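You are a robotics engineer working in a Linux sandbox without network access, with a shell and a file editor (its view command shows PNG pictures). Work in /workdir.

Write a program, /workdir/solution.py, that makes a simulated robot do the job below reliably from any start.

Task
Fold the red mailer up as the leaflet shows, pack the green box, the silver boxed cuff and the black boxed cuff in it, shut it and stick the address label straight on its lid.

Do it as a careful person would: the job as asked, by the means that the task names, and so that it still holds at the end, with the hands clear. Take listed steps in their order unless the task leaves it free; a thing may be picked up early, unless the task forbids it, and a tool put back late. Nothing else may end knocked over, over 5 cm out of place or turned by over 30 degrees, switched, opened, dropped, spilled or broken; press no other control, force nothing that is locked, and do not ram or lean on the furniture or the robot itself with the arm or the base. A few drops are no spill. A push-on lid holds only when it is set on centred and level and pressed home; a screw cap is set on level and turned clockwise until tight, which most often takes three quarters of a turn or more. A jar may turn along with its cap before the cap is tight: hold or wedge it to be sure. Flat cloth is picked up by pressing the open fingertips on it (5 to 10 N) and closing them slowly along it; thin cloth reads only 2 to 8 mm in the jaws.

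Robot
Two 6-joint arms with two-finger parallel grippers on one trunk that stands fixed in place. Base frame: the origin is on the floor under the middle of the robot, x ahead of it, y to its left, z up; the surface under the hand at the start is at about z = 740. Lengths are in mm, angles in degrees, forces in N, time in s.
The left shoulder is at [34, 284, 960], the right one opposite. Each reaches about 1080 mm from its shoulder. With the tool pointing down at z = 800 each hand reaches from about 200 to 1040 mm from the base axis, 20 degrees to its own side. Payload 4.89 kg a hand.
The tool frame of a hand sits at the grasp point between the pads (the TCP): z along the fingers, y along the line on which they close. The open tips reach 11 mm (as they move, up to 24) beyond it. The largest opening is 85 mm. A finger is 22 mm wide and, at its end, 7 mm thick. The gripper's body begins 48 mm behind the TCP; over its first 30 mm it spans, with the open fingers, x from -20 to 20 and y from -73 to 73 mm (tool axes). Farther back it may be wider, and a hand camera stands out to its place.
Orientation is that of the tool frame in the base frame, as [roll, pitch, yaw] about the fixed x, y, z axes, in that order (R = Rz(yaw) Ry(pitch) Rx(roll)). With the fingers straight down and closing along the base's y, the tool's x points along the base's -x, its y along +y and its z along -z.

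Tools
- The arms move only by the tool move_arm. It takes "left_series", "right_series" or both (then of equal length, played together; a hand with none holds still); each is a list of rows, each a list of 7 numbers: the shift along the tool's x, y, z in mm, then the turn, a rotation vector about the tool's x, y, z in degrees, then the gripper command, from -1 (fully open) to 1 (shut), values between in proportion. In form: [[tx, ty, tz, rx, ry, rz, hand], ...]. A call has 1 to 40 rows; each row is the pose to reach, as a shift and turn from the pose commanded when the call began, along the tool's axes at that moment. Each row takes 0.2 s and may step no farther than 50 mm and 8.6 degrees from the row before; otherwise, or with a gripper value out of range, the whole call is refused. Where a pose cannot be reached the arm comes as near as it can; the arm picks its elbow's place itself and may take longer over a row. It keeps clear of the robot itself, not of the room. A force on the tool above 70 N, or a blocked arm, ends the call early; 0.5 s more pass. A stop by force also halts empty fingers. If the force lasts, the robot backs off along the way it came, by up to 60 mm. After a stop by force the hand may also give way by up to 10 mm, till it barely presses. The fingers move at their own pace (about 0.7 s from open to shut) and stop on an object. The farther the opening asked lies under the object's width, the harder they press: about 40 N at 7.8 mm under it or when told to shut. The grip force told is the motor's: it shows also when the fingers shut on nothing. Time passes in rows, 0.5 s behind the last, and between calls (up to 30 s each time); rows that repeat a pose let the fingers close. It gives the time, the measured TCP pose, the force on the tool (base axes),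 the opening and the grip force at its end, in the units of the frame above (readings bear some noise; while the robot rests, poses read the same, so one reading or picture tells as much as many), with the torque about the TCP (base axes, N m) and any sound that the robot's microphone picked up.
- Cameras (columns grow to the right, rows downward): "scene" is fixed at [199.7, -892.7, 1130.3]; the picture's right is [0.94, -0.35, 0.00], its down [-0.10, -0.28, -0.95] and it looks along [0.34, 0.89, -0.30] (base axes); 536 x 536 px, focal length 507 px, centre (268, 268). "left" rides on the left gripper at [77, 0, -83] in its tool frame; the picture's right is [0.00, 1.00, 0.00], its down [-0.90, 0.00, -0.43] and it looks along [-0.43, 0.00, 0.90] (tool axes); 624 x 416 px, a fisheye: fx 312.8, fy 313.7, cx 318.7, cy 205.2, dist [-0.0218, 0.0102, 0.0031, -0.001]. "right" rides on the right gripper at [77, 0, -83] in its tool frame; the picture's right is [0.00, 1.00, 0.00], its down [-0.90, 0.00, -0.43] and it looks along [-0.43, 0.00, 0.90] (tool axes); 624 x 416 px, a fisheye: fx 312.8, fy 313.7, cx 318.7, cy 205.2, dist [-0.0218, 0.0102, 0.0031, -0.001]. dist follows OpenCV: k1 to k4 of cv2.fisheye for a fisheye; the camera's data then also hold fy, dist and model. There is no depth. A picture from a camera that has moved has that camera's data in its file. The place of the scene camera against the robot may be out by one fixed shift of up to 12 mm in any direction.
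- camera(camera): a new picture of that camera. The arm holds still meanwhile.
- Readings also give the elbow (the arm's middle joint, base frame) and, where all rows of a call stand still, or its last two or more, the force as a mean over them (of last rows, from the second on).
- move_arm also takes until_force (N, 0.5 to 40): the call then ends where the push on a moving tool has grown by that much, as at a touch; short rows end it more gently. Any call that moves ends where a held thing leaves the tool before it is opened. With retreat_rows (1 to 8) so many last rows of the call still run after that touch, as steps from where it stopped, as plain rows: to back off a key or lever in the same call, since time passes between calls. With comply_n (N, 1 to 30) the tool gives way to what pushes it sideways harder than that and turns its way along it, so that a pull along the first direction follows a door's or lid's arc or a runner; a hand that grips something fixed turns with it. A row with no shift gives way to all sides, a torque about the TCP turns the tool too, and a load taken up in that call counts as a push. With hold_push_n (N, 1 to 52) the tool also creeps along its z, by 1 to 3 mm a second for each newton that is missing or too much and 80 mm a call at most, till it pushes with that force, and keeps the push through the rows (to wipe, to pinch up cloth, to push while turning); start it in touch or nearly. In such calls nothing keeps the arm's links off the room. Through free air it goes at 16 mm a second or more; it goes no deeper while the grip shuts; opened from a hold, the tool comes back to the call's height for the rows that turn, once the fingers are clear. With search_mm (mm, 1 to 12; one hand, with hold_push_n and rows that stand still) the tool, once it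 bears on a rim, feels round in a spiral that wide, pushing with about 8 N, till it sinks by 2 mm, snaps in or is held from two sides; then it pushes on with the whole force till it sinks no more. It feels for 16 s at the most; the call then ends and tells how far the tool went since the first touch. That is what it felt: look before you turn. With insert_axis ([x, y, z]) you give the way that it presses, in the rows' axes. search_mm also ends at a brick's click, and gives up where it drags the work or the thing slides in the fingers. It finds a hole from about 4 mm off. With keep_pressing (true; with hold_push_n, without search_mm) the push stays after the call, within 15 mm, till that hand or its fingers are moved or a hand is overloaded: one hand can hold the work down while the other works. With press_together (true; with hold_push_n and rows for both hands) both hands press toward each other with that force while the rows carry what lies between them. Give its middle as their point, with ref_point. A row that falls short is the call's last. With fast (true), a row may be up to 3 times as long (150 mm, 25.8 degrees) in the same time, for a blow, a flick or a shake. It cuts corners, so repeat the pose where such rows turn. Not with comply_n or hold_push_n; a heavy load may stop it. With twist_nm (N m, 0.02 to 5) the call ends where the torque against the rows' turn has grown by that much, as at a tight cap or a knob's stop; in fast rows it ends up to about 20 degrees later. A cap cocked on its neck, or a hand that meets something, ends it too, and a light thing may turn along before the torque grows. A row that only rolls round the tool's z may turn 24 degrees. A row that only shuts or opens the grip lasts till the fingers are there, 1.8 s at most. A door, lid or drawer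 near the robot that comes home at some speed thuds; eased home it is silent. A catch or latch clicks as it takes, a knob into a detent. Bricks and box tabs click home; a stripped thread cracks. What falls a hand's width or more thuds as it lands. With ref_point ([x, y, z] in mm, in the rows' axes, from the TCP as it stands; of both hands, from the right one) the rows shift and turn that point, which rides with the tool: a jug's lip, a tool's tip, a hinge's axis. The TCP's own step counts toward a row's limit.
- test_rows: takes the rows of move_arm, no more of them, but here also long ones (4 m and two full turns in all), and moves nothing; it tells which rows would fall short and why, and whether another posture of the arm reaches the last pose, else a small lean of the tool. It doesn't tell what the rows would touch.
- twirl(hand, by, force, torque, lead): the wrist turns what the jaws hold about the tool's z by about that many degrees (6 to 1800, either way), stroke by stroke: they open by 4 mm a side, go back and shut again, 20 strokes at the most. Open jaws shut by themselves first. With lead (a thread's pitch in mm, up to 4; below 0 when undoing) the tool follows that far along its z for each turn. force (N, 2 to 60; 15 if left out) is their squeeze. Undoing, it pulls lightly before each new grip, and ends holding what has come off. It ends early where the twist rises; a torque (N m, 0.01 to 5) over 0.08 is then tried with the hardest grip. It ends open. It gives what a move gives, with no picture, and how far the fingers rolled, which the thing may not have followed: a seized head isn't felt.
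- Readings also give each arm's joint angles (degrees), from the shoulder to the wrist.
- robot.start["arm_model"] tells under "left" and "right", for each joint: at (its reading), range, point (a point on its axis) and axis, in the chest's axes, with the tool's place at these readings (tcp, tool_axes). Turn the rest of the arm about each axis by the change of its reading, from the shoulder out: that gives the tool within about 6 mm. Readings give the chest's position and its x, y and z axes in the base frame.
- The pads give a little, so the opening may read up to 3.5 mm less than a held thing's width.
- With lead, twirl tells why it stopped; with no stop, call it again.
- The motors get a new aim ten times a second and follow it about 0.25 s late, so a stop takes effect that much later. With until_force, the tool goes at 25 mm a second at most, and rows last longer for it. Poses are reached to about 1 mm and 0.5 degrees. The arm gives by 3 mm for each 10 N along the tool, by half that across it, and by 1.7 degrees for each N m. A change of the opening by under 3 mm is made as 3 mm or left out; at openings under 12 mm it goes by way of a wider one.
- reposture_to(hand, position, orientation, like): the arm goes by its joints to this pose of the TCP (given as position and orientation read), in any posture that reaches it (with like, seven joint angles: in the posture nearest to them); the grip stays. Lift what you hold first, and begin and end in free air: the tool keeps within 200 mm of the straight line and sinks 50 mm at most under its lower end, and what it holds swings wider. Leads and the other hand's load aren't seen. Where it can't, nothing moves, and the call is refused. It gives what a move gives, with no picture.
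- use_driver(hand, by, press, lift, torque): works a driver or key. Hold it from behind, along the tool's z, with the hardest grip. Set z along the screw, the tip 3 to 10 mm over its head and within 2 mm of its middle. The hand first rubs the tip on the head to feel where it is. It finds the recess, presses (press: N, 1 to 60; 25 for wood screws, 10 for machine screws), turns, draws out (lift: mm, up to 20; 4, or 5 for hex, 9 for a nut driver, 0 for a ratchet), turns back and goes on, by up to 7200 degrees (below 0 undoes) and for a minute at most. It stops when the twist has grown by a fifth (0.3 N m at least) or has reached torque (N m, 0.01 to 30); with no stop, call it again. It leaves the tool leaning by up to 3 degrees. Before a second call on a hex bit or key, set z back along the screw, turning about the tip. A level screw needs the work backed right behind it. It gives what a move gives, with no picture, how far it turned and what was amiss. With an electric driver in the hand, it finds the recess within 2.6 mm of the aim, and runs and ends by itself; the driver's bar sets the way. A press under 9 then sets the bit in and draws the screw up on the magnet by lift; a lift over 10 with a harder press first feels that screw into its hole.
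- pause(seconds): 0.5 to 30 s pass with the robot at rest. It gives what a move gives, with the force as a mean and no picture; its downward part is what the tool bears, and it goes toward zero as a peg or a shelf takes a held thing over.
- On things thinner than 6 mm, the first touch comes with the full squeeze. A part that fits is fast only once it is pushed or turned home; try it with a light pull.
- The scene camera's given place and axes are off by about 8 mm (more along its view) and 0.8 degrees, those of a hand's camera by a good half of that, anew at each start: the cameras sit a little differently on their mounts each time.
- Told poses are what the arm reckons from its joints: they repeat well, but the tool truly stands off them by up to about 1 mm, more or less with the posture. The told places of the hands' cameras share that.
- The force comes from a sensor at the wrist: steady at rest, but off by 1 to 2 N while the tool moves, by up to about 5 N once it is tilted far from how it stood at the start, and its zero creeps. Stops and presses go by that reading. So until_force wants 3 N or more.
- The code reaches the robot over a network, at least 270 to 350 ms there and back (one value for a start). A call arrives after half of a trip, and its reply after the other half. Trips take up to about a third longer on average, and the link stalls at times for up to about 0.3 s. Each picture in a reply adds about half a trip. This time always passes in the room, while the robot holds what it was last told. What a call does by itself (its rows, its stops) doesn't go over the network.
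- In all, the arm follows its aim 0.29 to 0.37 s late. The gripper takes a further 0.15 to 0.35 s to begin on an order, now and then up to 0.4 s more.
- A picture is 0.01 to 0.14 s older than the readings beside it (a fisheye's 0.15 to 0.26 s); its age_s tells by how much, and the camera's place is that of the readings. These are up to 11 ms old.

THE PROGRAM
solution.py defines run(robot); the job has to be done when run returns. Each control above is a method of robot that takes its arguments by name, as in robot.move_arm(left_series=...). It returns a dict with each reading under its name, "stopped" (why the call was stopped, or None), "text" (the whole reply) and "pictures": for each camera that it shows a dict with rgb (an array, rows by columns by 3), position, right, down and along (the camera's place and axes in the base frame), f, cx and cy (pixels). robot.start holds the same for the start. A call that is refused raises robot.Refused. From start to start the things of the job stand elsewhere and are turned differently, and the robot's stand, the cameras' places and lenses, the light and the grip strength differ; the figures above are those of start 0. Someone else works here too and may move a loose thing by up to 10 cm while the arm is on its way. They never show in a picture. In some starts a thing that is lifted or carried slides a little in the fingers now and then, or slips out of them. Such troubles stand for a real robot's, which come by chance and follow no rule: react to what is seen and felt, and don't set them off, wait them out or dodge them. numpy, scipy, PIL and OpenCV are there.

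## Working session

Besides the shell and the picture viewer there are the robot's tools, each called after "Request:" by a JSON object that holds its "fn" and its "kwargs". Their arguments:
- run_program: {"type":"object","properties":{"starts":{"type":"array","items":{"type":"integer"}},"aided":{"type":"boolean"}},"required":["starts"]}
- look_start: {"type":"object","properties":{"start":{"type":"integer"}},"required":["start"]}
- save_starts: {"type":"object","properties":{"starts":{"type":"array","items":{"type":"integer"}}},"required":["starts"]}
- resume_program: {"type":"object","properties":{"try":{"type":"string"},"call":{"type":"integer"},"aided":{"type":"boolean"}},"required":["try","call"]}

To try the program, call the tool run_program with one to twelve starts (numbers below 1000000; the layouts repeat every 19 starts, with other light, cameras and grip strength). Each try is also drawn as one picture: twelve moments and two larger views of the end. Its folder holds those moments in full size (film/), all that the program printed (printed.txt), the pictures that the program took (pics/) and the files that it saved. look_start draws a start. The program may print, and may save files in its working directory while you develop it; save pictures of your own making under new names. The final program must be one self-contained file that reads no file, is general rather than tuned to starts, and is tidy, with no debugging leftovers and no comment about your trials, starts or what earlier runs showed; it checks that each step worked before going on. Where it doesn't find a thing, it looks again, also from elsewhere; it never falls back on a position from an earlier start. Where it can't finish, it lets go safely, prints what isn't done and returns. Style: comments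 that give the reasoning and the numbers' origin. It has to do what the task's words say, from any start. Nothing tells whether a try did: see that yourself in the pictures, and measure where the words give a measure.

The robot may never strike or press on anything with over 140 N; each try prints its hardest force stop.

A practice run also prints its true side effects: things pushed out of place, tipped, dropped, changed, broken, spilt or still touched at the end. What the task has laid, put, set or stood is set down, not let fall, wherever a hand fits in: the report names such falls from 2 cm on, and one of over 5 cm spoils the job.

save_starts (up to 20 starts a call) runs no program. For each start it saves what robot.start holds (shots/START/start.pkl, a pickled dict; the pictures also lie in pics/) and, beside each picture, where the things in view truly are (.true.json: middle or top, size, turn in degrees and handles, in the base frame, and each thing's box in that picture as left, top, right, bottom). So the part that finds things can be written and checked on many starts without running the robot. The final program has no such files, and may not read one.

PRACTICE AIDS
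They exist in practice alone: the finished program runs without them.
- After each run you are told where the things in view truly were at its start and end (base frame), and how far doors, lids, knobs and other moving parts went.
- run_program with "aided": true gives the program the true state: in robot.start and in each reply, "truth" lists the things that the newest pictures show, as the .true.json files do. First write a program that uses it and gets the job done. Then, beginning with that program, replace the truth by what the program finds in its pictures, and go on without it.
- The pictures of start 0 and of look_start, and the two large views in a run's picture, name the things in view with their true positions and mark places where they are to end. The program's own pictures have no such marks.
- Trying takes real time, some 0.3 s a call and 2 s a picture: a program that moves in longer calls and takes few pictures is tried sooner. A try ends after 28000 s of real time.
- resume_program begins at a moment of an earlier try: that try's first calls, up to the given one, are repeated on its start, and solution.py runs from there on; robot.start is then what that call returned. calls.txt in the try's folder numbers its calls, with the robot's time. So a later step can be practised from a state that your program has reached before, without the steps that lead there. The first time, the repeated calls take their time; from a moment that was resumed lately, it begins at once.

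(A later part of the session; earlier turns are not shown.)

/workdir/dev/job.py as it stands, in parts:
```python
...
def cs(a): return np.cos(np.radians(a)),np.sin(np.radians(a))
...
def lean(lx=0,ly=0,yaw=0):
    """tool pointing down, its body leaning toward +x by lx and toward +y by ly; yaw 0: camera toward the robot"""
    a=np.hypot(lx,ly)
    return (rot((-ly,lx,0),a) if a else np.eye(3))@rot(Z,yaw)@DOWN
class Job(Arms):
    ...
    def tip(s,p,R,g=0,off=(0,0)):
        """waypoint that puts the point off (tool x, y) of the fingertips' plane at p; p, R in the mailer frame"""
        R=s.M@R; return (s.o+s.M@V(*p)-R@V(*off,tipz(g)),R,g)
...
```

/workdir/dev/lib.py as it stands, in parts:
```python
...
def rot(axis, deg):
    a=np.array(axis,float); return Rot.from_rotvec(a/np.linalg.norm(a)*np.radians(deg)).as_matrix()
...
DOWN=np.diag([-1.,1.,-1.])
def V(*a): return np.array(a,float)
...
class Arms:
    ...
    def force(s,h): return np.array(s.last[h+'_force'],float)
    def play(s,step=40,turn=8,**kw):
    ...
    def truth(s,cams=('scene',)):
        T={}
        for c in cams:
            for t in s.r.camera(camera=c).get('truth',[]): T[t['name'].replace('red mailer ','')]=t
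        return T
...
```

```bash
cd /workdir; cat dev/job.py
```

```text
HAND={1:'left',-1:'right'}; XC,YC=500,-170; XR=0
def cs(a): return np.cos(np.radians(a)),np.sin(np.radians(a))
def unit(v): v=np.array(v,float); return v/np.linalg.norm(v)
def lean(lx=0,ly=0,yaw=0):
    """tool pointing down, its body leaning toward +x by lx and toward +y by ly; yaw 0: camera toward the robot"""
    a=np.hypot(lx,ly)
    return (rot((-ly,lx,0),a) if a else np.eye(3))@rot(Z,yaw)@DOWN
class Job(Arms):
    def __init__(s,robot):
        super().__init__(robot); s.hook=None; s.cams=('scene',)
    def look(s,tag='',cams=None):
        T=s.show(tag,cams or s.cams); m=T.get('red mailer')
        if m and m['tilt']<3: s.o=V(*m['centre'][:2],740); s.M=rot(Z,m['yaw']+90)
        if s.hook: s.hook(tag)
        s.T=T; return T
    def log(s,tag,cams=None):
        s.show(tag,cams or s.cams)
        if s.hook: s.hook(tag)
    def tip(s,p,R,g=0,off=(0,0)):
        """waypoint that puts the point off (tool x, y) of the fingertips' plane at p; p, R in the mailer frame"""
        R=s.M@R; return (s.o+s.M@V(*p)-R@V(*off,tipz(g)),R,g)
    def where(s,h,off=(0,0)):
        p,R=s.pose(h); return s.M.T@(p+R@V(*off,tipz(min(85,s.last[h+'_finger_gap'])))-s.o)
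    def run(s,h,ws,**kw): return s.play(**{h:ws},**kw)
    def rise(s,h,z=150):
        p,R=s.cmd[h]; s.go(h,V(p[0],p[1],max(p[2],740+z)))
    def hold(s,h,x,y,R,n=20,high=120):
        low=7*abs(R[2,1])+11*abs(R[2,0])
        s.run(h,[s.tip((x,y,high),R),s.tip((x,y,14+low),R)])
        s.run(h,[s.tip((x,y,-6),R)],until_force=5)
        s.run(h,[(None,)]*6,hold_push_n=n,keep_pressing=True,insert_axis=[float(v) for v in (s.M@R).T@-Z])
    def press(s,h,n,axis=-Z,rows=6,**kw):
        """creep along axis (mailer frame) till the push is n"""
        return s.run(h,[(None,)]*rows,hold_push_n=n,insert_axis=[float(v) for v in s.cmd[h][1].T@s.M@unit(axis)],**kw)
    def rub(s,h,E,u,r,cam=-X,pre=4,top=45,n=3,shrink=1.5,g=78):
        R0=frame(-Z,u)
        if R0[:,0]@cam<0: R0=frame(-Z,-u)
        sg=np.sign(u@R0[:,1]); off=(0,-sg*g/2)
        at=lambda d,z,t=3.5,g=g:s.tip(E+u*d+Z*z,rot(np.cross(Z,u),-t)@R0,g,(0,-sg*g/2))
        for k in range(3):
            s.run(h,[at(-8,120 if k==0 else 60),at(-8,8)]); F1=s.force(h); s.run(h,[at(-8,-6)],until_force=3); z0=s.where(h,off)[2]+.3
            s.run(h,[at(-6,z0+.8),at(-3,z0)]); d=-3; F0=s.force(h)
            while -(s.force(h)-F0)@s.M@u<pre+1.5*k and d<12: d+=1; s.run(h,[at(d,z0)])
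            note('   rub z0',round(z0,1),'d',d,s.where(h,off),s.force(h))
            s.run(h,[at(d+r-(r-shrink*j/n)*cs(top*j/n)[0],z0+(r-shrink*j/n)*cs(top*j/n)[1]) for j in range(1,n+1)])
            F=-(s.force(h)-F1)@s.M@u; s.log('rubbed')
            if F>2: break
            print('rub again',F)
        s.run(h,[at(-8,r*.6,12),at(-10,20,30),at(-4,7,40)])
        return at
    def back_wall(s):
        s.play(left=[s.tip((200,120,200),DOWN)],right=[s.tip((200,-150,200),DOWN,78)])
        s.hold('left',226,20,lean(0,10))
        at=s.rub('right',V(226,-168,0),Y,66)
        s.rise('left',60); s.hold('left',-44,20,lean(-20,10,-30),30,60); along=68
        def wing(a,b,w,g=0,psi=35,out=0):
            rb,n=V(cs(b)[0],0,cs(b)[1]),V(-cs(b)[1],0,cs(b)[0]); c,sn=cs(w); d=-Y*c+n*sn
            z=-(d*cs(psi)[0]+rb*cs(psi)[1]); p=V(66.5+79*cs(a)[0],-102,1.5+79*cs(a)[1])+along*rb+39*d-z*out
            return s.o+s.M@p,s.M@frame(z,Y*sn+n*c),g
        s.run('right',[at(14,7,40),at(24,10,30),wing(0,0,75,78,15,-4),wing(0,0,78,50,35),wing(0,0,80,16)]); s.run('right',[(None,None,0),(None,)])
        s.run('right',[wing(*k) for k in ((15,15,76),(30,30,68),(45,44,56),(60,58,42),(75,68,27),(90,78,12),(103,83,5),(115,88,0))])
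        s.run('right',[wing(*k) for k in ((135,96,-8),(150,100,-15),(163,100,-15))]); s.log('163')
        s.press('right',33,V(-.2,0,-1),10); s.log('Over')
        along+=(s.pose('right')[0]-wing(163,100,-15)[0])[2]; note('along',along)
        s.run('right',[wing(*k) for k in ((160,100,-15),(145,98,-12),(130,92,-8),(110,80,0),(90,63,0))])
        s.run('left',[s.tip((-50,25,60),lean(-20,10,-30)),s.tip((-30,120,200),DOWN)]); s.log('free')
        s.o=V(s.o[0],YC,740); s.run('right',[wing(90,63,0)],step=25)
        s.o=V(max(XC,s.o[0]+10),YC,740); s.M=np.eye(3); s.run('right',[wing(90,63,0)],step=25,turn=4)
        s.run('right',[wing(90,63,0,50),(None,),wing(90,63,0,50,out=70)]); s.look('Back wall')
    def front_wall(s):
        s.rise('right',190); s.rise('left',150)
        s.play(left=[s.tip((-100,140,150),DOWN,78)],right=[s.tip((-20,-230,190),DOWN),s.tip((-105,-30,130),lean(0,-10))])
        s.hold('right',-105,-20,lean(0,-10))
        at=s.rub('left',V(-100,170,0),-Y,60)
        s.rise('right',60); s.hold('right',36,-45,lean(-8,-6),35,60)
        def ear(a,w,g=0,psi=40,out=0):
            rb,n=V(-cs(a)[0],0,cs(a)[1]),V(cs(a)[1],0,cs(a)[0]); c,sn=cs(w); d=Y*c+n*sn
            z=-(d*cs(psi)[0]+rb*cs(psi)[1]); p=V(-66.5,110,1.5)+52*rb+39*d-z*out
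            return s.o+s.M@p,s.M@frame(z,Y*sn-n*c),g
        s.run('left',[at(14,7,40),at(24,10,30),ear(0,75,78,15,-2),ear(0,78,50),ear(0,80,16)]); s.run('left',[(None,None,0),(None,)]); s.log('Pinched')
        s.run('left',[ear(*k) for k in ((15,78),(30,72),(45,62),(60,50),(75,35),(88,20),(98,6),(98,6))]); s.log('Raised')
        s.run('left',[ear(*k) for k in ((88,-8),(80,-22),(80,-22),(68,-5))]); s.run('left',[ear(68,-5,50),(None,),ear(68,-5,50,out=70)]); s.log('Rests')
        def push(a,r=64):
            c,sn=cs(a); R=lean(-np.interp(a,[120,170],[42,25]),np.interp(a,[90,150],[0,15]),-90)
            return s.tip((-66.5-r*c-1.5*sn,60,1.5+r*sn-1.5*c),R,0,(0,7))
        s.run('left',[s.tip((-150,200,130),lean(-20,20)),s.tip((-180,120,100),lean(-35,10,-70)),push(25,120),push(25,70)]+[push(a,62) for a in (38,50,65,80,95,110,125,140,150,160)]); s.log('160')
        s.press('left',35,V(.1,0,-1),8); s.log('Over')
        s.run('left',[push(a) for a in (155,140,125,110,95,80)]+[push(70,110)]); s.look('Front wall')
    def ear(s,sd,e,top=170,z=24,r=47):
        """sd side, e=-1 front +1 back"""
        h=HAND[sd]; inn=V(-e,0,0); H=V(e*66.5,sd*110,1.5)
        def at(a,zz=z,rr=r):
            c,sn=cs(a); d=V(0,sd,0)*c+inn*sn; nrm=V(0,sd,0)*sn-inn*c
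            if e>0: R=lean(*V(np.interp(a,[-20,40,130,170],[12,0,-10,-11]),sd*np.interp(a,[0,45,90,130,170],[53,46,36,24,10])))
            else: R=lean(*V(np.interp(a,[0,50,130,170],[-14,0,10,11]),sd*np.interp(a,[-20,50,90,130,170],[0,34,36,24,10])))
            R=rot(Z,sd*e*np.clip(a,-45,0))@R; n=R.T@nrm
            p=H+d*rr+nrm*(1.5+11*abs(n[0])+7*abs(n[1])); p[2]=zz
            return s.tip(p,R)
        s.run(h,([at(-10,110,150),at(-45,40,130),at(-62,z,70)] if e>0 else [at(-20,110,100),at(-64,100,52)])+[at(-62,z,52)]); s.log('in')
        s.run(h,[at(a) for a in np.arange(-50,91,10)],step=30); s.log('90')
        s.run(h,[at(a) for a in np.arange(100,top+1,10)],step=30); s.log('ear max')
        s.run(h,[at(150),at(130),at(105),at(80),at(70,z,55),at(70,110,90)]); s.log('ear rest')
    def hold_floor(s,sd):
        """the hand of the far side holds the floor while side sd is worked"""
        h,o=HAND[sd],HAND[-sd]; R=lean(0,-sd*8,sd*90)
        s.rise(h,150); s.rise(o,150)
        s.play(**{h:[s.tip((-20,sd*230,150),DOWN)],o:[s.tip((-5,-sd*75,130),R)]})
        s.hold(o,0,-sd*55,R,30)
    def ears(s,sd):
        s.hold_floor(sd); s.ear(sd,1); s.ear(sd,-1)
    def true_walls(s,sd):
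        h=HAND[sd]; R=lean(-12,sd*10)
        f=lambda x,z:s.tip((x,sd*75,z),R,0,(-11,0))
        s.run(h,[f(-100,120),f(-100,45),f(-72,45),f(-63,45),f(-63,45),f(-72,45),f(-100,45),f(-100,120)]); s.log('front')
        R=lean(18,sd*55); b=lambda x,y,z:s.tip((x,sd*y,z),R,0,(11,0))
        s.run(h,[b(60,260,130),b(100,230,50),b(95,95,42),b(72,95,42),b(63,95,42),b(63,95,42),b(72,95,42),b(95,95,42),b(100,230,50),b(60,260,130)]); s.log('back')
    def two(s,sd,yo,zo,tilt,g):
        return s.tip((XR,sd*yo,zo),lean(0,sd*tilt),g,(0,sd*g/2))
    def upper(s,sd,y,z,tilt,g):
        return s.tip((XR,sd*y,z),lean(0,sd*tilt),g,(0,-sd*(g/2+3.5)))
    def side(s,sd):
        h=HAND[sd]; log=s.log
        at=s.rub(h,V(XR,sd*277,0),-sd*Y,80,top=40)
        s.run(h,[at(14,7,40),at(26,18,40)]); log('under')
        P=lambda a,r,t,g=78:at(164-r*cs(a)[0],r*cs(a)[1],t,g)
        s.run(h,[P(20,135,40),P(35,130,40),P(50,125,35),P(65,122,35),P(80,120,35),P(95,118,35),P(106,113,35,45)]); log('over')
        s.run(h,[P(95,118,35,45),P(85,122,35),P(65,130,35),P(50,150,35),P(45,190,40)]); log('free')
        u=lambda a,r,t,g=66:s.upper(sd,113+r*cs(a)[0],r*cs(a)[1],t,g)
        s.run(h,[u(40,165,45),u(45,125,45),u(60,118,45),u(75,116,45)]); log('75')
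        s.run(h,[u(90,115,45),u(105,113,45)]); log('105')
        s.run(h,[s.two(sd,117,60,42,64)]); log('two')
    def roll(s,sd):
        h=HAND[sd]; two=lambda *a:s.two(sd,*a); log=s.log
        s.run(h,[two(116,z,t,g) for t,g,z in ((25,58,62),(12,52,58),(4,46,52),(0,38,46),(0,38,46),(0,24,40),(0,24,40),(0,24,30))]); log('rolled')
        s.latch(sd)
    def latch(s,sd):
        h=HAND[sd]; log=s.log
        at=lambda y,g,pitch=0:s.tip((XR,sd*y,29),lean(pitch,0),g)
        for y,g in ((106.5,19),(109,14),(110,0)):
            s.run(h,[at(y,g)]); s.run(h,[at(y,g,p) for p in (5,-5,5,-5,0)]); log(f'G{g}')
        s.run(h,[(None,None,40)]*2); log('Open')
        s.run(h,[s.tip((XR,sd*109,18),DOWN,40)])
        r=s.press(h,45,rows=8); print('click' in r['text']); log('Pressed')
        s.rise(h,130)
    def things(s,name,cams):
        L=[]
        for c in cams:
            for t in s.r.camera(camera=c)['truth']:
                if t['name']==name and not any(np.hypot(*(V(*t['centre'][:2])-k[0]))<5 for k in L): L.append((V(*t['centre'][:2]),t['yaw']))
        return L
    def pick(s,h,name,c,width,top,z):
        """z: height of the fingertips while gripping"""
        g=min(85,width+24)
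        for k in range(6):
            c,yaw=min(s.things(name,(h,)),key=lambda k:np.linalg.norm(k[0]-c))
            R=lean(yaw=(yaw+90)%180-90); at=lambda z:(V(*c,740+z+tipz(width)),R,g)
            if np.linalg.norm(s.cmd[h][0]-at(top+15)[0])>3:
                if k: s.rise(h,top+70)
                s.run(h,[(V(*c,s.cmd[h][0][2]),R,g),at(top+15)],step=25); continue
            if s.run(h,[at(z)],until_force=4)['stopped']: continue
            s.run(h,[(None,None,width-6)]*2); note('   grip',s.last[h+'_finger_gap'],s.last[h+'_finger_force']); return
        raise RuntimeError('no grip')
    def put(s,h,c,R,z,high=130):
        s.go(h,V(*c,s.cmd[h][0][2]),R); s.go(h,V(*c,740+z+6))
        s.go(h,V(*c,740+z-8),until_force=4); note('   put',s.pose(h)[0])
        s.run(h,[(None,None,s.gap[h]+18)]*2); s.rise(h,z+high)
    def park(s):
        L=sorted(s.things('boxed cuff',('scene','right')),key=lambda k:k[0][1]); s.parked=[V(690,-630),V(540,-630)]
        for (c,yaw),to in zip(L,s.parked):
            s.pick('right',c,yaw,58,45); s.rise('right',45+85); s.put('right',to,DOWN,45)
    def lidpt(s,th,a,y=0,d=0):
        c,sn=cs(th); return V(66.5-a*sn-d*c,y,80.5+a*c-d*sn)
    def on_tuck(s,sd,th,ph,g=0,a=32,out=0):
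        o=HAND[-sd]; psi=12 if sd>0 else 35; Q=rot(Y,-th-ph); R=Q@lean(0,-sd*psi,90)
        p=s.lidpt(th,129.5,0 if sd>0 else 5)+Q@Z*a-R[:,2]*out
        return s.tip(p,R)[:2]+(g,)
    def hold_lid(s,sd,n=20):
        """the hand of the far side pinches the tuck flap from above while the wing of side sd is folded"""
        o=HAND[-sd]; th=s.T['lid']['now']+s.T['back wall']['now']-90; at=lambda *a,**k:s.on_tuck(sd,*a,**k)
        s.rise(o,330); s.run(o,[at(th,0,85,out=80),at(th,0,85)]); s.run(o,[(None,None,20)]); s.run(o,[(None,None,0),(None,)])
        s.run(o,[at(0,0)],step=10)
        s.run(o,[(None,)]*6,hold_push_n=n,keep_pressing=True,insert_axis=[float(v) for v in s.cmd[o][1].T@-Z])
    def free_lid(s,sd):
        o=HAND[-sd]; s.go(o,s.pose(o)[0]+Z); s.run(o,[(None,None,60),(None,)]); s.run(o,[s.on_tuck(sd,0,0,60,out=90)])
    def wing(s,sd,top=170,start=-45):
        h=HAND[sd]; H=s.lidpt(0,65,sd*102)
        def at(a,r=50,up=0):
            c,sn=cs(a); d=V(-sn,sd*c,0); nrm=V(c,sd*sn,0)
            R=lean(np.interp(a,[-40,0,90,180],[25,14,0,-15]),sd*50); n=R.T@nrm
            return s.tip(H+d*r+nrm*(1.5+11*abs(n[0])+7*abs(n[1]))+Z*up,R)
        if start<0: s.rise(h,240); s.run(h,[at(0,160,100),at(start,110),at(start,55)])
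        s.run(h,[at(a) for a in np.linspace(start,top,int((top-start)/12)+2)[1:]]+[(None,)],step=30); s.log('Max')
        s.run(h,[at(a) for a in (150,125,100,80,60)]+[at(35,100,40)],step=30); s.log('Rest')
    def tuck(s,top=112):
        at=lambda *a,**k:s.on_tuck(-1,*a,**k)
        p,R=s.cmd['left']; note('   crept',s.pose('left')[0]-at(0,0)[0]); s.go('left',s.pose('left')[0]+Z)
        s.run('left',[(None,None,18)]); s.run('left',[at(0,0,18)]); s.run('left',[(None,None,0),(None,)])
        s.run('left',[at(-10,0),at(-18,10)]+[at(-20,a) for a in np.linspace(20,top,10)]); s.log('Tuck max')
        s.run('left',[at(-18,90),at(-15,75),at(-12,58)]); s.run('left',[(None,None,50),(None,)]); s.log('open')
        s.run('left',[at(-12,58,50,out=90)]); s.look('Tuck rest')
    def vee(s,th,ph,D=40,tilt=None,y=0):
        """open jaws astride the corner between lid and tuck flap; fingertips D below the corner"""
        al=(180-ph)/2; R=rot(Y,al-th)@lean(0,0,-90); g=2*(D*np.tan(np.radians(al))+1.5/cs(al)[0])
        return s.tip(s.lidpt(th,129.5,y)+R[:,2]*D,R,g)
    def shut(s):
        h='left'; th=s.T['lid']['now']+s.T['back wall']['now']-90
        def front(th,ph,a,tilt,g=85):
            Q=rot(Y,-th-ph); return s.tip(s.lidpt(th,129.5)+Q@V(1.5,0,a),lean(tilt,0,-90),g,(0,SG*g/2))
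        def rear(th,a,tilt,g=85): return s.tip(s.lidpt(th,a,0,-1.5),lean(tilt,0,-90),g,(0,-SG*g/2))
        SG=np.sign(lean(0,0,-90)[:,1]@-X)
        s.rise(h,330); s.run(h,[(None,s.M@DOWN,85),s.tip((20,0,340),lean(0,0,-90),85)])
        s.run(h,[front(th,30,75,0),front(th,55,52,0)]); s.log('Above')
        s.run(h,[front(th+5,75,50,5),front(0,90,48,15),front(5,105,48,22)]); s.log('V105')
        s.run(h,[s.vee(10,110),s.vee(15,115)]); s.log('Vee')
        s.run(h,[s.vee(t,116) for t in (20,25,30,35,40)]); s.log('V40')
        s.run(h,[s.vee(t,116) for t in (45,50,55,58,61,63)]); s.log('V63')
        s.run(h,[rear(65,84,-28,62),rear(68,88,-20,75),rear(72,95,-10),rear(80,100,0),rear(88,100,0),rear(92,100,0),(None,)]); s.log('Down')
        s.run(h,[rear(88,100,0),rear(80,100,0),rear(70,100,0)]); s.rise(h,200); s.look('Shut')
```

```bash
cd /workdir; cat tmp/e.py; cat dev/cam.py; cat dev/kin.py; ls runs | tail -20
```

```text
def run(robot,J=None):
    J=Job(robot); J.cams=('left',); J.only=('l',)
    t=[t for t in robot.start['truth'] if t['name']=='address label'][0]
    J.o=V(*t['centre'][:2],740); J.M=rot(Z,t['yaw']+90); var=VAR[int(t['centre'][0])]; print('variant',var)
    def show(tag):
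        T=J.show(tag.lower(),J.cams); t=T.get('address label'); f=T.get('label feeder')
        print(tag,J.M.T@J.force('left'),J.M.T@J.last['left_ft_torque']*100,'L',t['tilt'],'F',(J.M.T@(f['centre']-J.o))[:2].round(),f['tilt'])
        return t['tilt']-f['tilt']>15
    y=-39
    def at(x,z,g=0,b=55,roll=0,dy=0): return J.tip((x,y+dy,z),rot(X,-roll)@lean(-b,0,-90),g)
    J.play(left=[J.tip((-60,0,260),lean(0,0,0),24)]); J.go('left',None,J.M@lean(0,0,-90))
    J.run('left',[at(-80,120,24),at(-65,80,24)]); J.run('left',[at(-35,80,24)],step=10)
    J.run('left',[at(-35,86,16)]); J.run('left',[at(-33,86.5,0),(None,)]); show('Shut')
    if var=='roll': P=[at(-33,86.5+k*.8,roll=5*k) for k in range(1,9)]+[at(-33+k,93+4*k,roll=40) for k in range(1,6)]
    if var=='back':
        P=[at(-16.7-21*cs(90-b)[0],75+21*cs(90-b)[1],0,b) for b in (35,15,-5,-25)]+[at(-8+2*k,94+2*k,0,-25,dy=k) for k in range(1,10)]
    if var=='up': P=[at(-33+k*.3,86.5+k*3) for k in range(1,16)]
    for k,w in enumerate(P):
        J.run('left',[w],step=3)
        if show(str(k)): break
VAR={727:'roll',692:'back',648:'up'}
import numpy as np, cv2, json
def load(f):
    c=json.load(open(f[:-4]+'.json')); c={k:(np.array(v,float) if isinstance(v,list) else v) for k,v in c.items()}
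    c['rgb']=cv2.imread(f)[:,:,::-1].copy(); return c
def project(c,P):
    d=np.asarray(P,float)-c['position']; x=d@c['right']; y=d@c['down']; z=d@c['along']
    if c.get('model')=='fisheye':
        r=np.hypot(x,y)+1e-9; t=np.arctan2(r,z); k=c['dist']; t2=t*t
        td=t*(1+t2*(k[0]+t2*(k[1]+t2*(k[2]+t2*k[3]))))
        return np.stack([c['cx']+c['f']*td*x/r,c['cy']+c['fy']*td*y/r],-1)
    return np.stack([c['cx']+c['f']*x/z,c['cy']+c['f']*y/z],-1)
def ray(c,uv):
    uv=np.asarray(uv,float); x=(uv[...,0]-c['cx'])/c['f']; y=(uv[...,1]-c['cy'])/c.get('fy',c['f'])
    if c.get('model')=='fisheye':
        td=np.hypot(x,y)+1e-9; t=td.copy(); k=c['dist']
        for _ in range(8):
            t2=t*t; t=td/(1+t2*(k[0]+t2*(k[1]+t2*(k[2]+t2*k[3]))))
        x,y,z=x/td*np.sin(t),y/td*np.sin(t),np.cos(t)
    else: z=np.ones_like(x)
    return x[...,None]*c['right']+y[...,None]*c['down']+z[...,None]*c['along']
def onz(c,uv,z):
    d=ray(c,uv); return c['position']+d*((z-c['position'][2])/d[...,2])[...,None]
def rectify(c,o,ex,ey,xr,yr,res):
    xs=np.arange(xr[0],xr[1],res); ys=np.arange(yr[0],yr[1],res)
    P=np.array(o,float)+xs[None,:,None]*np.array(ex,float)+ys[:,None,None]*np.array(ey,float)
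    uv=project(c,P).astype(np.float32)
    return cv2.remap(c['rgb'],uv[...,0],uv[...,1],cv2.INTER_CUBIC)
import numpy as np
from scipy.spatial.transform import Rotation as Rot
class Kin:
    """FK/IK of one arm from start['arm_model'] (mm, degrees)."""
    def __init__(s,start,h):
        m=start['arm_model'][h]; k=[0,1,3,4,5,6]
        C=np.array(start['chest axes']).T; c=np.array(start['chest position'])
        s.at=np.array(m['at'])[k]; s.range=np.array(m['range'])[k]
        s.pt=np.array(m['point'])[k]@C.T+c; s.ax=np.array(m['axis'])[k]@C.T; s.ax/=np.linalg.norm(s.ax,axis=1)[:,None]
        s.tcp=C@m['tcp']+c; s.R=C@np.array(m['tool_axes']).T
    def fk(s,q):
        R=np.eye(3); t=np.zeros(3); P=[]; A=[]
        Rs=Rot.from_rotvec(s.ax*np.radians(q-s.at)[:,None]).as_matrix()
        for p,a,Ri in zip(s.pt,s.ax,Rs):
            P.append(R@p+t); A.append(R@a); t=t+R@(p-Ri@p); R=R@Ri
        return R@s.tcp+t,R@s.R,np.array(P),np.array(A)
    def ik(s,p,R,q):
        q=np.array(q,float)
        for _ in range(40):
            p0,R0,P,A=s.fk(q); e=np.r_[p-p0,200*Rot.from_matrix(R@R0.T).as_rotvec()]
            if np.abs(e).max()<.05: break
            J=np.vstack([np.cross(A,p0-P).T,200*A.T])
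            d=np.degrees(J.T@np.linalg.solve(J@J.T+4*np.eye(6),e)); d*=min(1,15/np.abs(d).max())
            q=np.clip(q+d,*s.range.T)
        return q,np.abs(e).max()
    def capsules(s,q):
        p,R,P,A=s.fk(q); u=(P[1]-P[0]); u/=np.linalg.norm(u); z=R[:,2]
        C=P[5]-z*100; v=C-P[4]; v/=np.linalg.norm(v); w=P[4]-P[3]; w/=np.linalg.norm(w)
        return [(P[1],P[2]+u*131,55),(P[2]+u*131,P[2],58),(P[2],P[3],40),(P[3]-w*20,P[4],42),(P[4]-v*20,C,42),(C-z*15,C+z*75,42)]
039_start0
040_start0
040_start9
041_start0
042_start0
043_start0
044_start0
045_start0
046_start0
047_start0
048_start0
049_start0
050_start0
051_start0
052_start11
052_start15
052_start3
053_start11
053_start15
053_start3
```

View /workdir/start0/pics/000_scene.png

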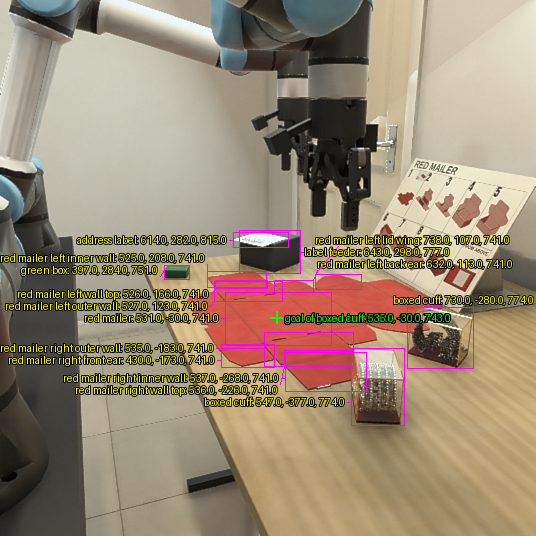

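View /workdir/runs/053_start11/film.png

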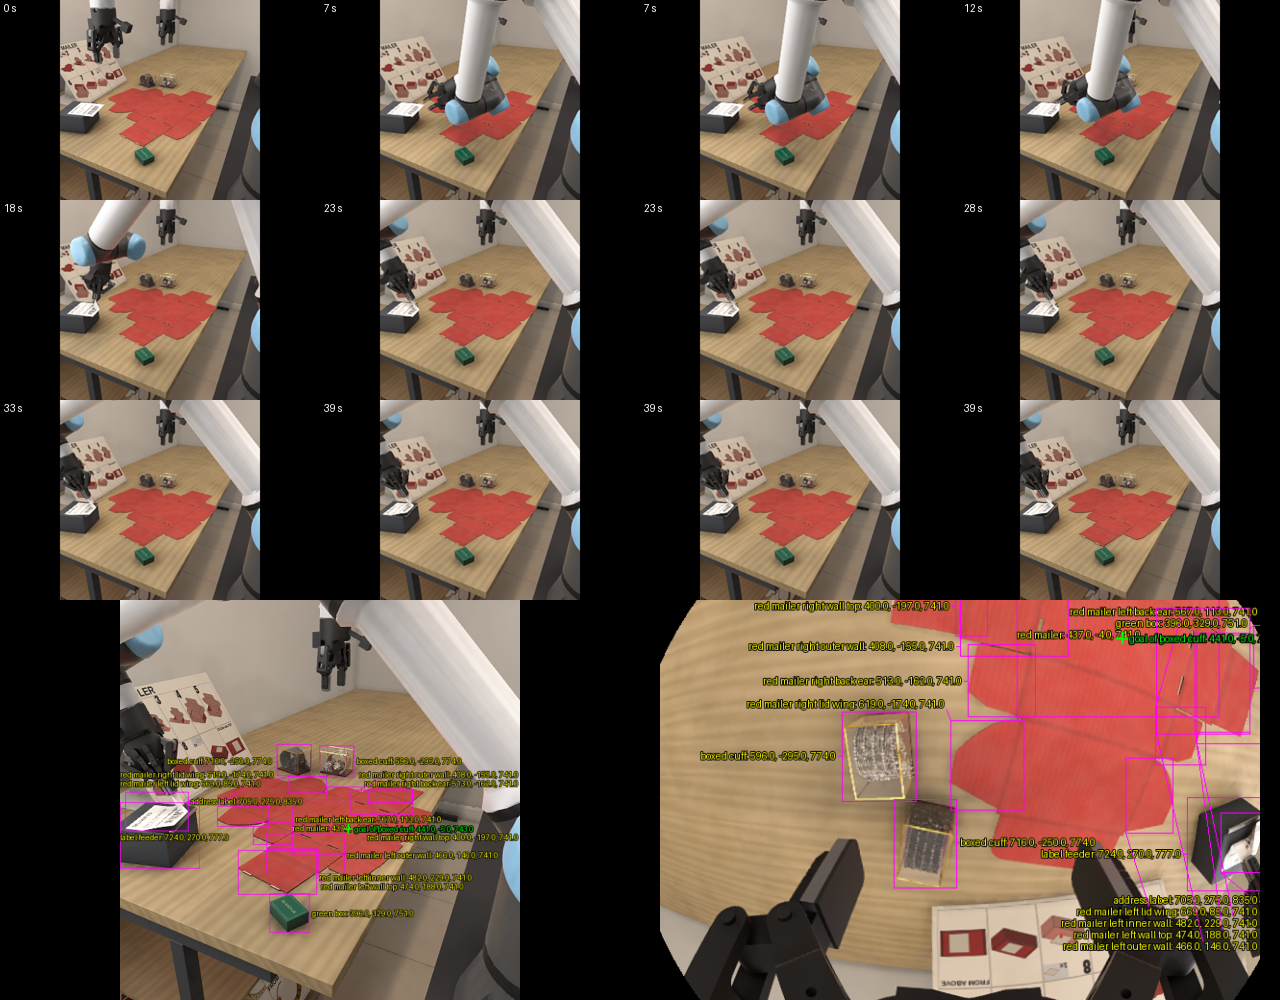

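```bash
cd /workdir; cat runs/053_start11/printed.txt | head -40; ls runs/053_start11/pics; cat shots/0/pics/*scene*.true.json | head -c 5000; ls shots/0/pics
```

```text
variant back
Shut [2.6 0.3 1. ] [ 5.1 21.4 -6. ] L 0 F [33. -0.] 0
0 [ 2.8  0.2 -1.7] [ 0.  14.6 -5. ] L 0 F [33. -0.] 0
1 [-1.9  0.2 -1.1] [-0.8 19.   3. ] L 0 F [33. -0.] 0
2 [-1.4 -0.2  0.5] [3.4 1.1 3. ] L 0 F [33. -0.] 0
3 [-2.  -0.4  1.7] [-1.8 -9.9  1. ] L 0 F [33. -0.] 0
4 [-5.3 -0.3 -0.4] [-7.3  7.3 -3. ] L 0 F [33. -0.] 0
5 [-3.3  0.2 -0.4] [ 8.1 10.2  0. ] L 0 F [33. -0.] 0
6 [-4.5 -1.7 -0.1] [ -6.2  11.1 -10. ] L 1 F [33. -0.] 0
7 [-4.3 -3.4  0.2] [-14.3  15.5   1. ] L 3 F [33. -0.] 0
8 [-0.8 -0.1 -0.7] [ 1.  -7.6 -2. ] L 6 F [33. -0.] 0
9 [-0.6 -0.  -0.3] [ 0.4 -9.5  0. ] L 9 F [33. -0.] 0
10 [-0.6 -0.2 -0.5] [ 3.4 -6.2 -1. ] L 12 F [33. -0.] 0
11 [-0.9 -0.4 -0.4] [ 5.5 -9.9 -3. ] L 14 F [33. -0.] 0
12 [-0.6 -0.2 -0.1] [  2.3 -10.   -1. ] L 17 F [33. -0.] 0
000_left.json
000_left.png
000_right.json
000_right.png
000_scene.json
000_scene.png
008_left.json
008_left.png
011_left.json
011_left.png
014_left.json
014_left.png
016_left.json
016_left.png
019_left.json
019_left.png
021_left.json
021_left.png
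023_left.json
023_left.png
026_left.json
026_left.png
028_left.json
028_left.png
030_left.json
030_left.png
033_left.json
033_left.png
035_left.json
035_left.png
037_left.json
037_left.png
040_left.json
040_left.png
{"time_s": 0.0, "things": [{"name": "red mailer", "centre": [531.0, -30.0, 741.0], "size": [226.0, 133.0, 3.0], "yaw": -89.0, "tilt": 0, "foot_top_z": [740.0, 743.0], "box": [225, 292, 331, 345]}, {"name": "green box", "centre": [397.0, 284.0, 751.0], "size": [55.0, 40.0, 22.0], "yaw": -23.0, "tilt": 0, "foot_top_z": [740.0, 762.0], "box": [164, 265, 189, 279]}, {"name": "red mailer inside", "top": [535.0, -30.0, 743.0], "size": [182.0, 106.0], "yaw": -89.0}, {"name": "boxed cuff", "centre": [547.0, -377.0, 774.0], "size": [84.0, 58.0, 68.0], "yaw": 65.0, "tilt": 0, "foot_top_z": [740.0, 807.0], "box": [351, 348, 404, 425]}, {"name": "boxed cuff", "centre": [730.0, -280.0, 774.0], "size": [84.0, 58.0, 68.0], "yaw": -57.0, "tilt": 0, "foot_top_z": [740.0, 807.0], "box": [407, 307, 473, 368]}, {"name": "address label", "centre": [614.0, 282.0, 815.0], "size": [100.0, 100.0, 0.0], "yaw": -61.0, "tilt": 0, "foot_top_z": [814.0, 816.0], "box": [233, 232, 288, 247]}, {"name": "red mailer right inner wall", "centre": [537.0, -268.0, 741.0], "handles": [[538.0, -299.0, 741.0]], "moves": "turns", "axis": [-1.0, -0.03, 0.0], "pivot": [536.0, -229.0, 741.0], "now": 0.0, "shut_open": [90.0, 0.0], "box": [285, 352, 366, 391]}, {"name": "label feeder", "centre": [643.0, 298.0, 777.0], "size": [120.0, 118.0, 75.0], "yaw": -61.0, "tilt": 0, "foot_top_z": [740.0, 815.0], "box": [239, 230, 300, 273]}, {"name": "red mailer right wall top", "centre": [536.0, -226.0, 741.0], "moves": "turns", "axis": [-1.0, -0.03, 0.0], "pivot": [536.0, -222.0, 741.0], "now": 0.0, "shut_open": [90.0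, 0.0], "box": [284, 350, 353, 366]}, {"name": "red mailer left back ear", "centre": [632.0, 113.0, 741.0], "handles": [[627.0, 137.0, 741.0]], "moves": "turns", "axis": [1.0, 0.03, 0.0], "pivot": [635.0, 83.0, 741.0], "now": 0.0, "shut_open": [90.0, 0.0], "box": [274, 280, 313, 292]}, {"name": "red mailer right outer wall", "centre": [535.0, -183.0, 741.0], "moves": "turns", "axis": [-1.0, -0.03, 0.0], "pivot": [534.0, -143.0, 741.0], "now": -0.0, "shut_open": [90.0, 0.0], "box": [264, 332, 353, 366]}, {"name": "red mailer left lid wing", "centre": [738.0, 107.0, 741.0], "handles": [[750.0, 140.0, 741.0]], "moves": "turns", "axis": [1.0, 0.03, 0.0], "pivot": [737.0, 78.0, 741.0], "now": 0.0, "shut_open": [90.0, 0.0], "box": [315, 274, 361, 289]}, {"name": "red mailer left wall top", "centre": [526.0, 166.0, 741.0], "moves": "turns", "axis": [1.0, 0.03, 0.0], "pivot": [526.0, 162.0, 741.0], "now": 0.0, "shut_open": [90.0, 0.0], "box": [215, 280, 267, 288]}, {"name": "red mailer left inner wall", "centre": [525.0, 208.0, 741.0], "handles": [[524.0, 239.0, 741.0]], "moves": "turns", "axis": [1.0, 0.03, 0.0], "pivot": [526.0, 169.0, 741.0], "now": 0.0, "shut_open": [90.0, 0.0], "box": [207, 271, 266, 287]}, {"name": "red mailer right front ear", "centre": [430.0, -173.0, 741.0], "handles": [[435.0, -197.0, 741.0]], "moves": "turns", "axis": [-1.0, -0.03, 0.0], "pivot": [427.0, -143.0, 741.0], "now": -0.0, "shut_open": [90.0, 0.0], "box": [221, 344, 274, 367]}, {"name": "red mailer left outer wall", "centre": [527.0, 123.0, 741.0], "moves": "turns", "axis": [1.0, 0.03, 0.0], "pivot": [528.0, 83.0, 741.0], "now": -0.0, "shut_open": [90.0, 0.0], "box": [214, 281, 282, 301]}]}000_left.json
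000_left.png
000_left.true.json
000_right.json
000_right.png
000_right.true.json
000_scene.json
000_scene.png
000_scene.true.json
```

```bash
cd /workdir; cat > tmp/e.py <<'EOF'
def run(robot,J=None):
    J=Job(robot); J.cams=('scene',); J.only=('l',)
    T=J.truth(('scene','left')); t=T['address label']; lid=T['lid']; print(t,lid,T.get('red mailer'),T.get('front wall'))
    BO,BM=V(573,-168,740),rot(Z,-1)
    J.o=V(*t['centre'][:2],740); J.M=rot(Z,t['yaw']+90)
    def show(tag,cams=('scene',)):
        T=J.truth(cams); t=T.get('address label'); f=T.get('label feeder')
        print(tag,J.last['time_s'],J.M.T@J.force('left'),'L',t and (t['centre'],t['yaw'],t['tilt']),'F',f and (f['centre'],f['tilt']))
    y=-39
    def at(x,z,g=0,b=55,roll=0,dy=0): return J.tip((x,y+dy,z),rot(X,-roll)@lean(-b,0,-90),g)
    def arc(b,r=21): return at(-16.7-r*cs(90-b)[0],75+r*cs(90-b)[1],0,b)
    J.play(right=[(V(560,-480,1050),DOWN,0)])
    J.play(left=[J.tip((-60,0,260),lean(0,0,-90),24)])
    J.run('left',[at(-80,120,24),at(-65,80,24)]); J.run('left',[at(-35,80,24)],step=10)
    J.run('left',[at(-35,86,16)]); J.run('left',[at(-33,86.5,0),(None,)]); show('Shut')
    J.run('left',[arc(b) for b in (35,15,-5,-25)],step=3); show('Back')
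    J.run('left',[at(-8+2*k,94+2*k,0,-25,dy=k) for k in range(1,10)],step=3); show('Peeled')
    J.run('left',[at(10,150,0,-10,dy=9),at(0,200,0,20,dy=9),at(-20,200,0,55)],step=15); show('Up')
    J.o,J.M=BO+BM@V(0,-24,0),BM
    J.run('left',[at(-21,200,0,55)],step=30,turn=5); show('Over',('scene','right','left'))
EOF
cat dev/lib.py dev/job.py tmp/e.py > solution.py
```

```text
(no output)
```

Request:
{"fn": "resume_program", "kwargs": {"try": "048_start0", "call": 538, "aided": true}}

```text
start 0: the program ran to its end; ended at 768 s after 19 calls; force stops 0; side effects: po label is still touched; picture: runs/054_start0/film.png
truly, at the start (base frame, mm): red mailer middle [531.0, -30.0, 741.0], turned -89.0 degrees; green box middle [397.0, 284.0, 751.0], turned -23.0 degrees; red mailer inside top [535.0, -30.0, 743.0], turned -89.0 degrees; boxed cuff middle [547.0, -377.0, 774.0], turned 65.0 degrees; boxed cuff middle [730.0, -280.0, 774.0], turned -57.0 degrees; address label middle [614.0, 282.0, 815.0], turned -61.0 degrees; red mailer right inner wall middle [537.0, -268.0, 741.0], turned to 0.0 degrees (shut 90.0, open 0.0); label feeder middle [643.0, 298.0, 777.0], turned -61.0 degrees; red mailer right wall top middle [536.0, -226.0, 741.0], turned to 0.0 degrees (shut 90.0, open 0.0); red mailer left back ear middle [632.0, 113.0, 741.0], turned to 0.0 degrees (shut 90.0, open 0.0); red mailer right outer wall middle [535.0, -183.0, 741.0], turned to -0.0 degrees (shut 90.0, open 0.0); red mailer left lid wing middle [738.0, 107.0, 741.0], turned to 0.0 degrees (shut 90.0, open 0.0); red mailer left wall top middle [526.0, 166.0, 741.0], turned to 0.0 degrees (shut 90.0, open 0.0); red mailer left inner wall middle [525.0,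 208.0, 741.0], turned to 0.0 degrees (shut 90.0, open 0.0); red mailer right front ear middle [430.0, -173.0, 741.0], turned to -0.0 degrees (shut 90.0, open 0.0); red mailer left outer wall middle [527.0, 123.0, 741.0], turned to -0.0 degrees (shut 90.0, open 0.0)
truly, at the end (base frame, mm): address label middle [586.0, -212.0, 899.0], turned -100.0 degrees; red mailer right wall top middle [572.0, -278.0, 820.0], turned to 93.8 degrees (shut 90.0, open 0.0); red mailer lid middle [573.0, -168.0, 819.0], turned to 90.2 degrees (shut 90.0, open 0.0); red mailer right lid wing middle [572.0, -268.0, 789.0], turned to 93.0 degrees (shut 90.0, open 0.0); red mailer right inner wall middle [572.0, -274.0, 781.0], turned to 85.7 degrees (shut 90.0, open 0.0); red mailer right outer wall middle [572.0, -281.0, 781.0], turned to 89.7 degrees (shut 90.0, open 0.0); red mailer tuck flap middle [509.0, -167.0, 782.0], turned to 89.5 degrees (shut 90.0, open 0.0); red mailer front wall middle [506.0, -167.0, 781.0], turned to 89.3 degrees (shut 90.0, open 0.0); red mailer back wall middle [639.0, -168.0, 781.0], turned to 91.0 degrees (shut 90.0, open 0.0); red mailer left wall top middle [574.0, -58.0, 820.0], turned to 93.0 degrees (shut 90.0, open 0.0); red mailer left lid wing middle [574.0, -67.0, 789.0], turned to 93.4 degrees (shut 90.0, open 0.0); red mailer left front ear middle [537.0, -57.0, 780.0], turned to 89.6 degrees (shut 90.0, open 0.0); red mailer left inner wall middle [574.0, -61.0, 781.0], turned to 86.4 degrees (shut 90.0, open 0.0); red mailer left outer wall middle [574.0, -54.0, 781.0], turned to 89.7 degrees (shut 90.0, open 0.0)
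truly, parts that move: red mailer right inner wall turns from 90 (shut) to 0 (open) degrees: 0 at the start, 0 to 85.7 on the way, 85.7 at the end; red mailer right wall top turns from 90 (shut) to 0 (open) degrees: 0 at the start, 0 to 93.8 on the way, 93.8 at the end; red mailer left back ear turns from 90 (shut) to 0 (open) degrees: 0 at the start, 0 to 0 on the way, 0 at the end; red mailer right outer wall turns from 90 (shut) to 0 (open) degrees: -0 at the start, -0 to 89.7 on the way, 89.7 at the end; red mailer left lid wing turns from 90 (shut) to 0 (open) degrees: 0 at the start, 0 to 93.4 on the way, 93.4 at the end; red mailer left wall top turns from 90 (shut) to 0 (open) degrees: 0 at the start, 0 to 93 on the way, 93 at the end; red mailer left inner wall turns from 90 (shut) to 0 (open) degrees: 0 at the start, 0 to 86.4 on the way, 86.4 at the end; red mailer right front ear turns from 90 (shut) to 0 (open) degrees: -0 at the start, -0 to -0 on the way, -0 at the end
{'name': 'address label', 'centre': [614.0, 282.0, 815.0], 'size': [100.0, 100.0, 0.0], 'yaw': -61.0, 'tilt': 0, 'foot_top_z': [814.0, 816.0]} {'name': 'red mailer lid', 'centre': [573.0, -168.0, 819.0], 'moves': 'turns', 'axis': [-0.01, -1.0, 0.0], 'pivot': [638.0, -168.0, 820.0], 'now': 90.2, 'shut_open': [90.0, 0.0]} None {'name': 'red mailer front wall', 'centre': [506.0, -167.0, 781.0], 'moves': 'turns', 'axis': [0.01, 1.0, 0.0], 'pivot': [506.0, -167.0, 741.0], 'now': 89.3, 'shut_open': [90.0, 0.0]}
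Shut 748.0 [-1.4 -1.4  4.5] L ([614.0, 283.0, 824.0], -61.0, 0) F ([643.0, 298.0, 777.0], 0)
Back 754.2 [3.  0.2 2.2] L ([614.0, 290.0, 830.0], -61.0, 0) F ([643.0, 298.0, 777.0], 0)
Peeled 757.5 [0.1 0.4 0.5] L ([625.0, 294.0, 837.0], -56.0, 10) F ([649.0, 297.0, 777.0], 0)
Up 761.3 [-0.7 -1.1  1.2] L ([638.0, 272.0, 898.0], -70.0, 53) F ([649.0, 297.0, 777.0], 0)
Over 766.0 [ 0.3 -0.3  0.9] L ([586.0, -212.0, 899.0], -100.0, 52) F None
```

```bash
cd /workdir; ls runs/054_start0/pics; cat runs/054_start0/log.txt; cat runs/054_start0/calls.txt | tail -20; cat dev/tile.py
```

```text
600_right.json
600_right.png
601_scene.json
601_scene.png
602_left.json
602_left.png
609_scene.json
609_scene.png
611_scene.json
611_scene.png
613_scene.json
613_scene.png
615_scene.json
615_scene.png
617_scene.json
617_scene.png
618_right.json
618_right.png
619_left.json
619_left.png
  t=736.7 right n=2 err=[-0.3  0.2  1.1] F=[-0.4  0.1  0. ] gap=0.0/32   
  t=739.9 left n=11 err=[-0.9  0.2 -0.7] F=[-0.5 -1.   0.3] gap=24.0/0   
  t=742.6 left n=9 err=[-1.7  0.1 -1. ] F=[-0.3 -1.3  1.6] gap=24.0/0   
  t=744.2 left n=3 err=[-0.6 -0.  -1. ] F=[-0.3 -1.   1.4] gap=24.0/0   
  t=746.0 left n=1 err=[-0.5  0.4 -1.1] F=[-0.2 -1.4  1. ] gap=16.1/0   
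  t=748.0 left n=2 err=[-0.8 -0.1  0.3] F=[-0.6 -1.9  4.5] gap=0.4/32   
  t=754.2 left n=24 err=[-0.7  0.1  0.1] F=[2.5 1.6 2.2] gap=0.4/32   
  t=757.5 left n=9 err=[-1.2 -0.2 -1.1] F=[-0.1  0.4  0.5] gap=0.4/32   
  t=761.3 left n=12 err=[-1.   0.2 -0.7] F=[-0.1 -1.3  1.2] gap=0.4/32   
  t=766.0 left n=16 err=[-0.3 -0.1  0.1] F=[ 0.3 -0.3  0.9] gap=0.4/32   
538 733.4 s camera
539 733.9 s camera
540 734.3 s camera
541 736.7 s move_arm
542 739.9 s move_arm
543 742.6 s move_arm
544 744.2 s move_arm
545 746.0 s move_arm
546 748.0 s move_arm
547 748.3 s camera
548 754.2 s move_arm
549 754.5 s camera
550 757.5 s move_arm
551 757.8 s camera
552 761.3 s move_arm
553 761.6 s camera
554 766.0 s move_arm
555 766.3 s camera
556 766.8 s camera
557 767.2 s camera
import sys,cv2,numpy as np
# usage: tile.py out ncols scale files...
out,nc,sc=sys.argv[1],int(sys.argv[2]),float(sys.argv[3])
ims=[]
for f in sys.argv[4:]:
    im=cv2.imread(f); im=cv2.resize(im,None,fx=sc,fy=sc,interpolation=cv2.INTER_CUBIC if sc>1 else cv2.INTER_AREA)
    cv2.putText(im,f.split('/')[-1],(4,14),0,0.45,(0,255,255),1); ims.append(im)
H=max(i.shape[0] for i in ims); W=max(i.shape[1] for i in ims)
nr=(len(ims)+nc-1)//nc; T=np.zeros((nr*H,nc*W,3),np.uint8)
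for k,im in enumerate(ims): T[k//nc*H:k//nc*H+im.shape[0],k%nc*W:k%nc*W+im.shape[1]]=im
cv2.imwrite(out,T)
```

View /workdir/runs/054_start0/film.png

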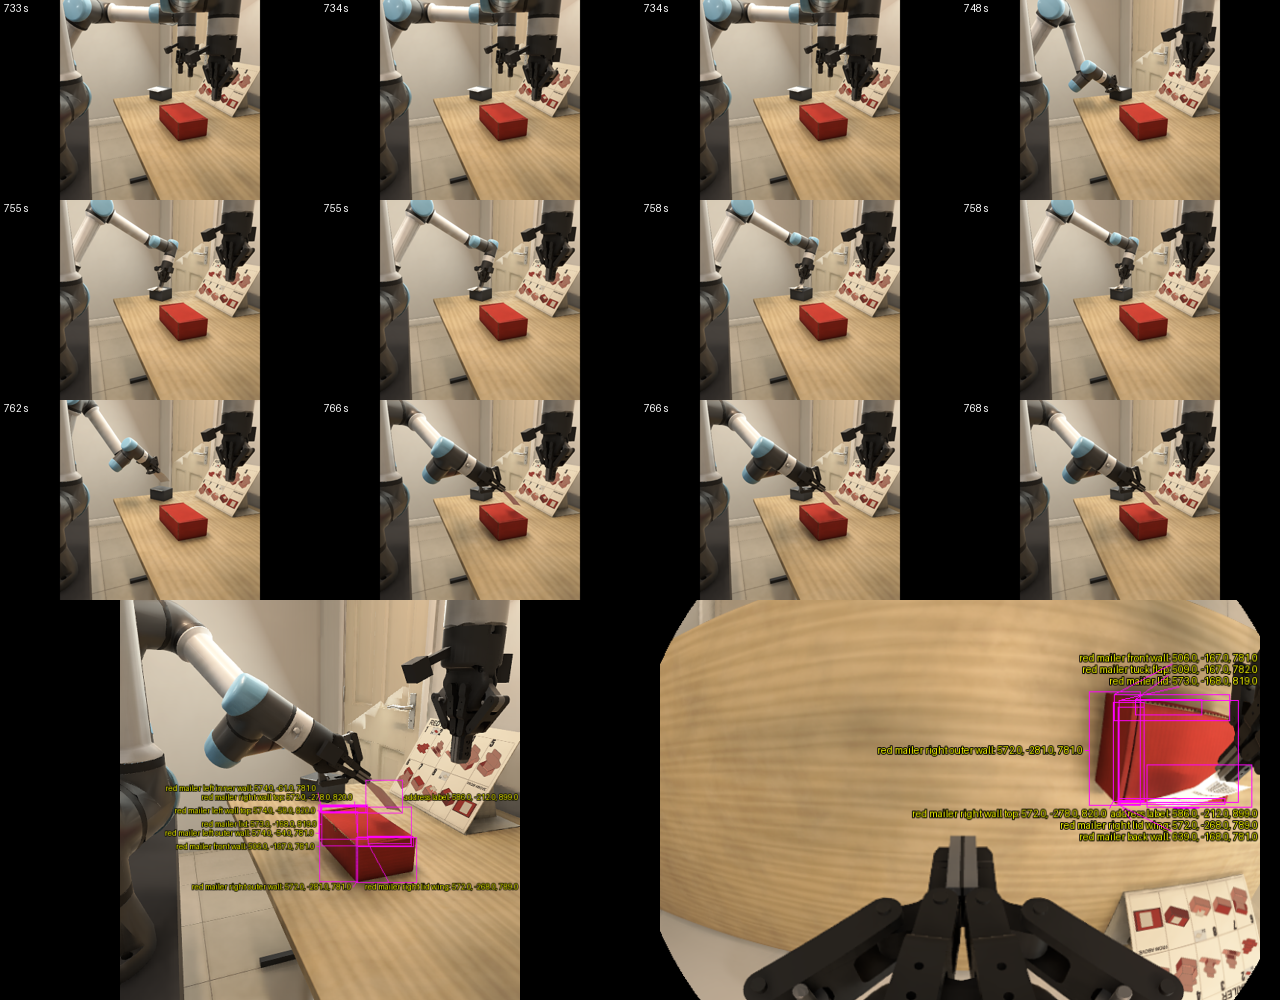

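```bash
cd /workdir; python dev/tile.py tmp/a.png 2 1.0 runs/054_start0/pics/617_scene.png runs/054_start0/pics/619_left.png runs/054_start0/pics/618_right.png runs/054_start0/pics/602_left.png
```

```text
(no output)
```

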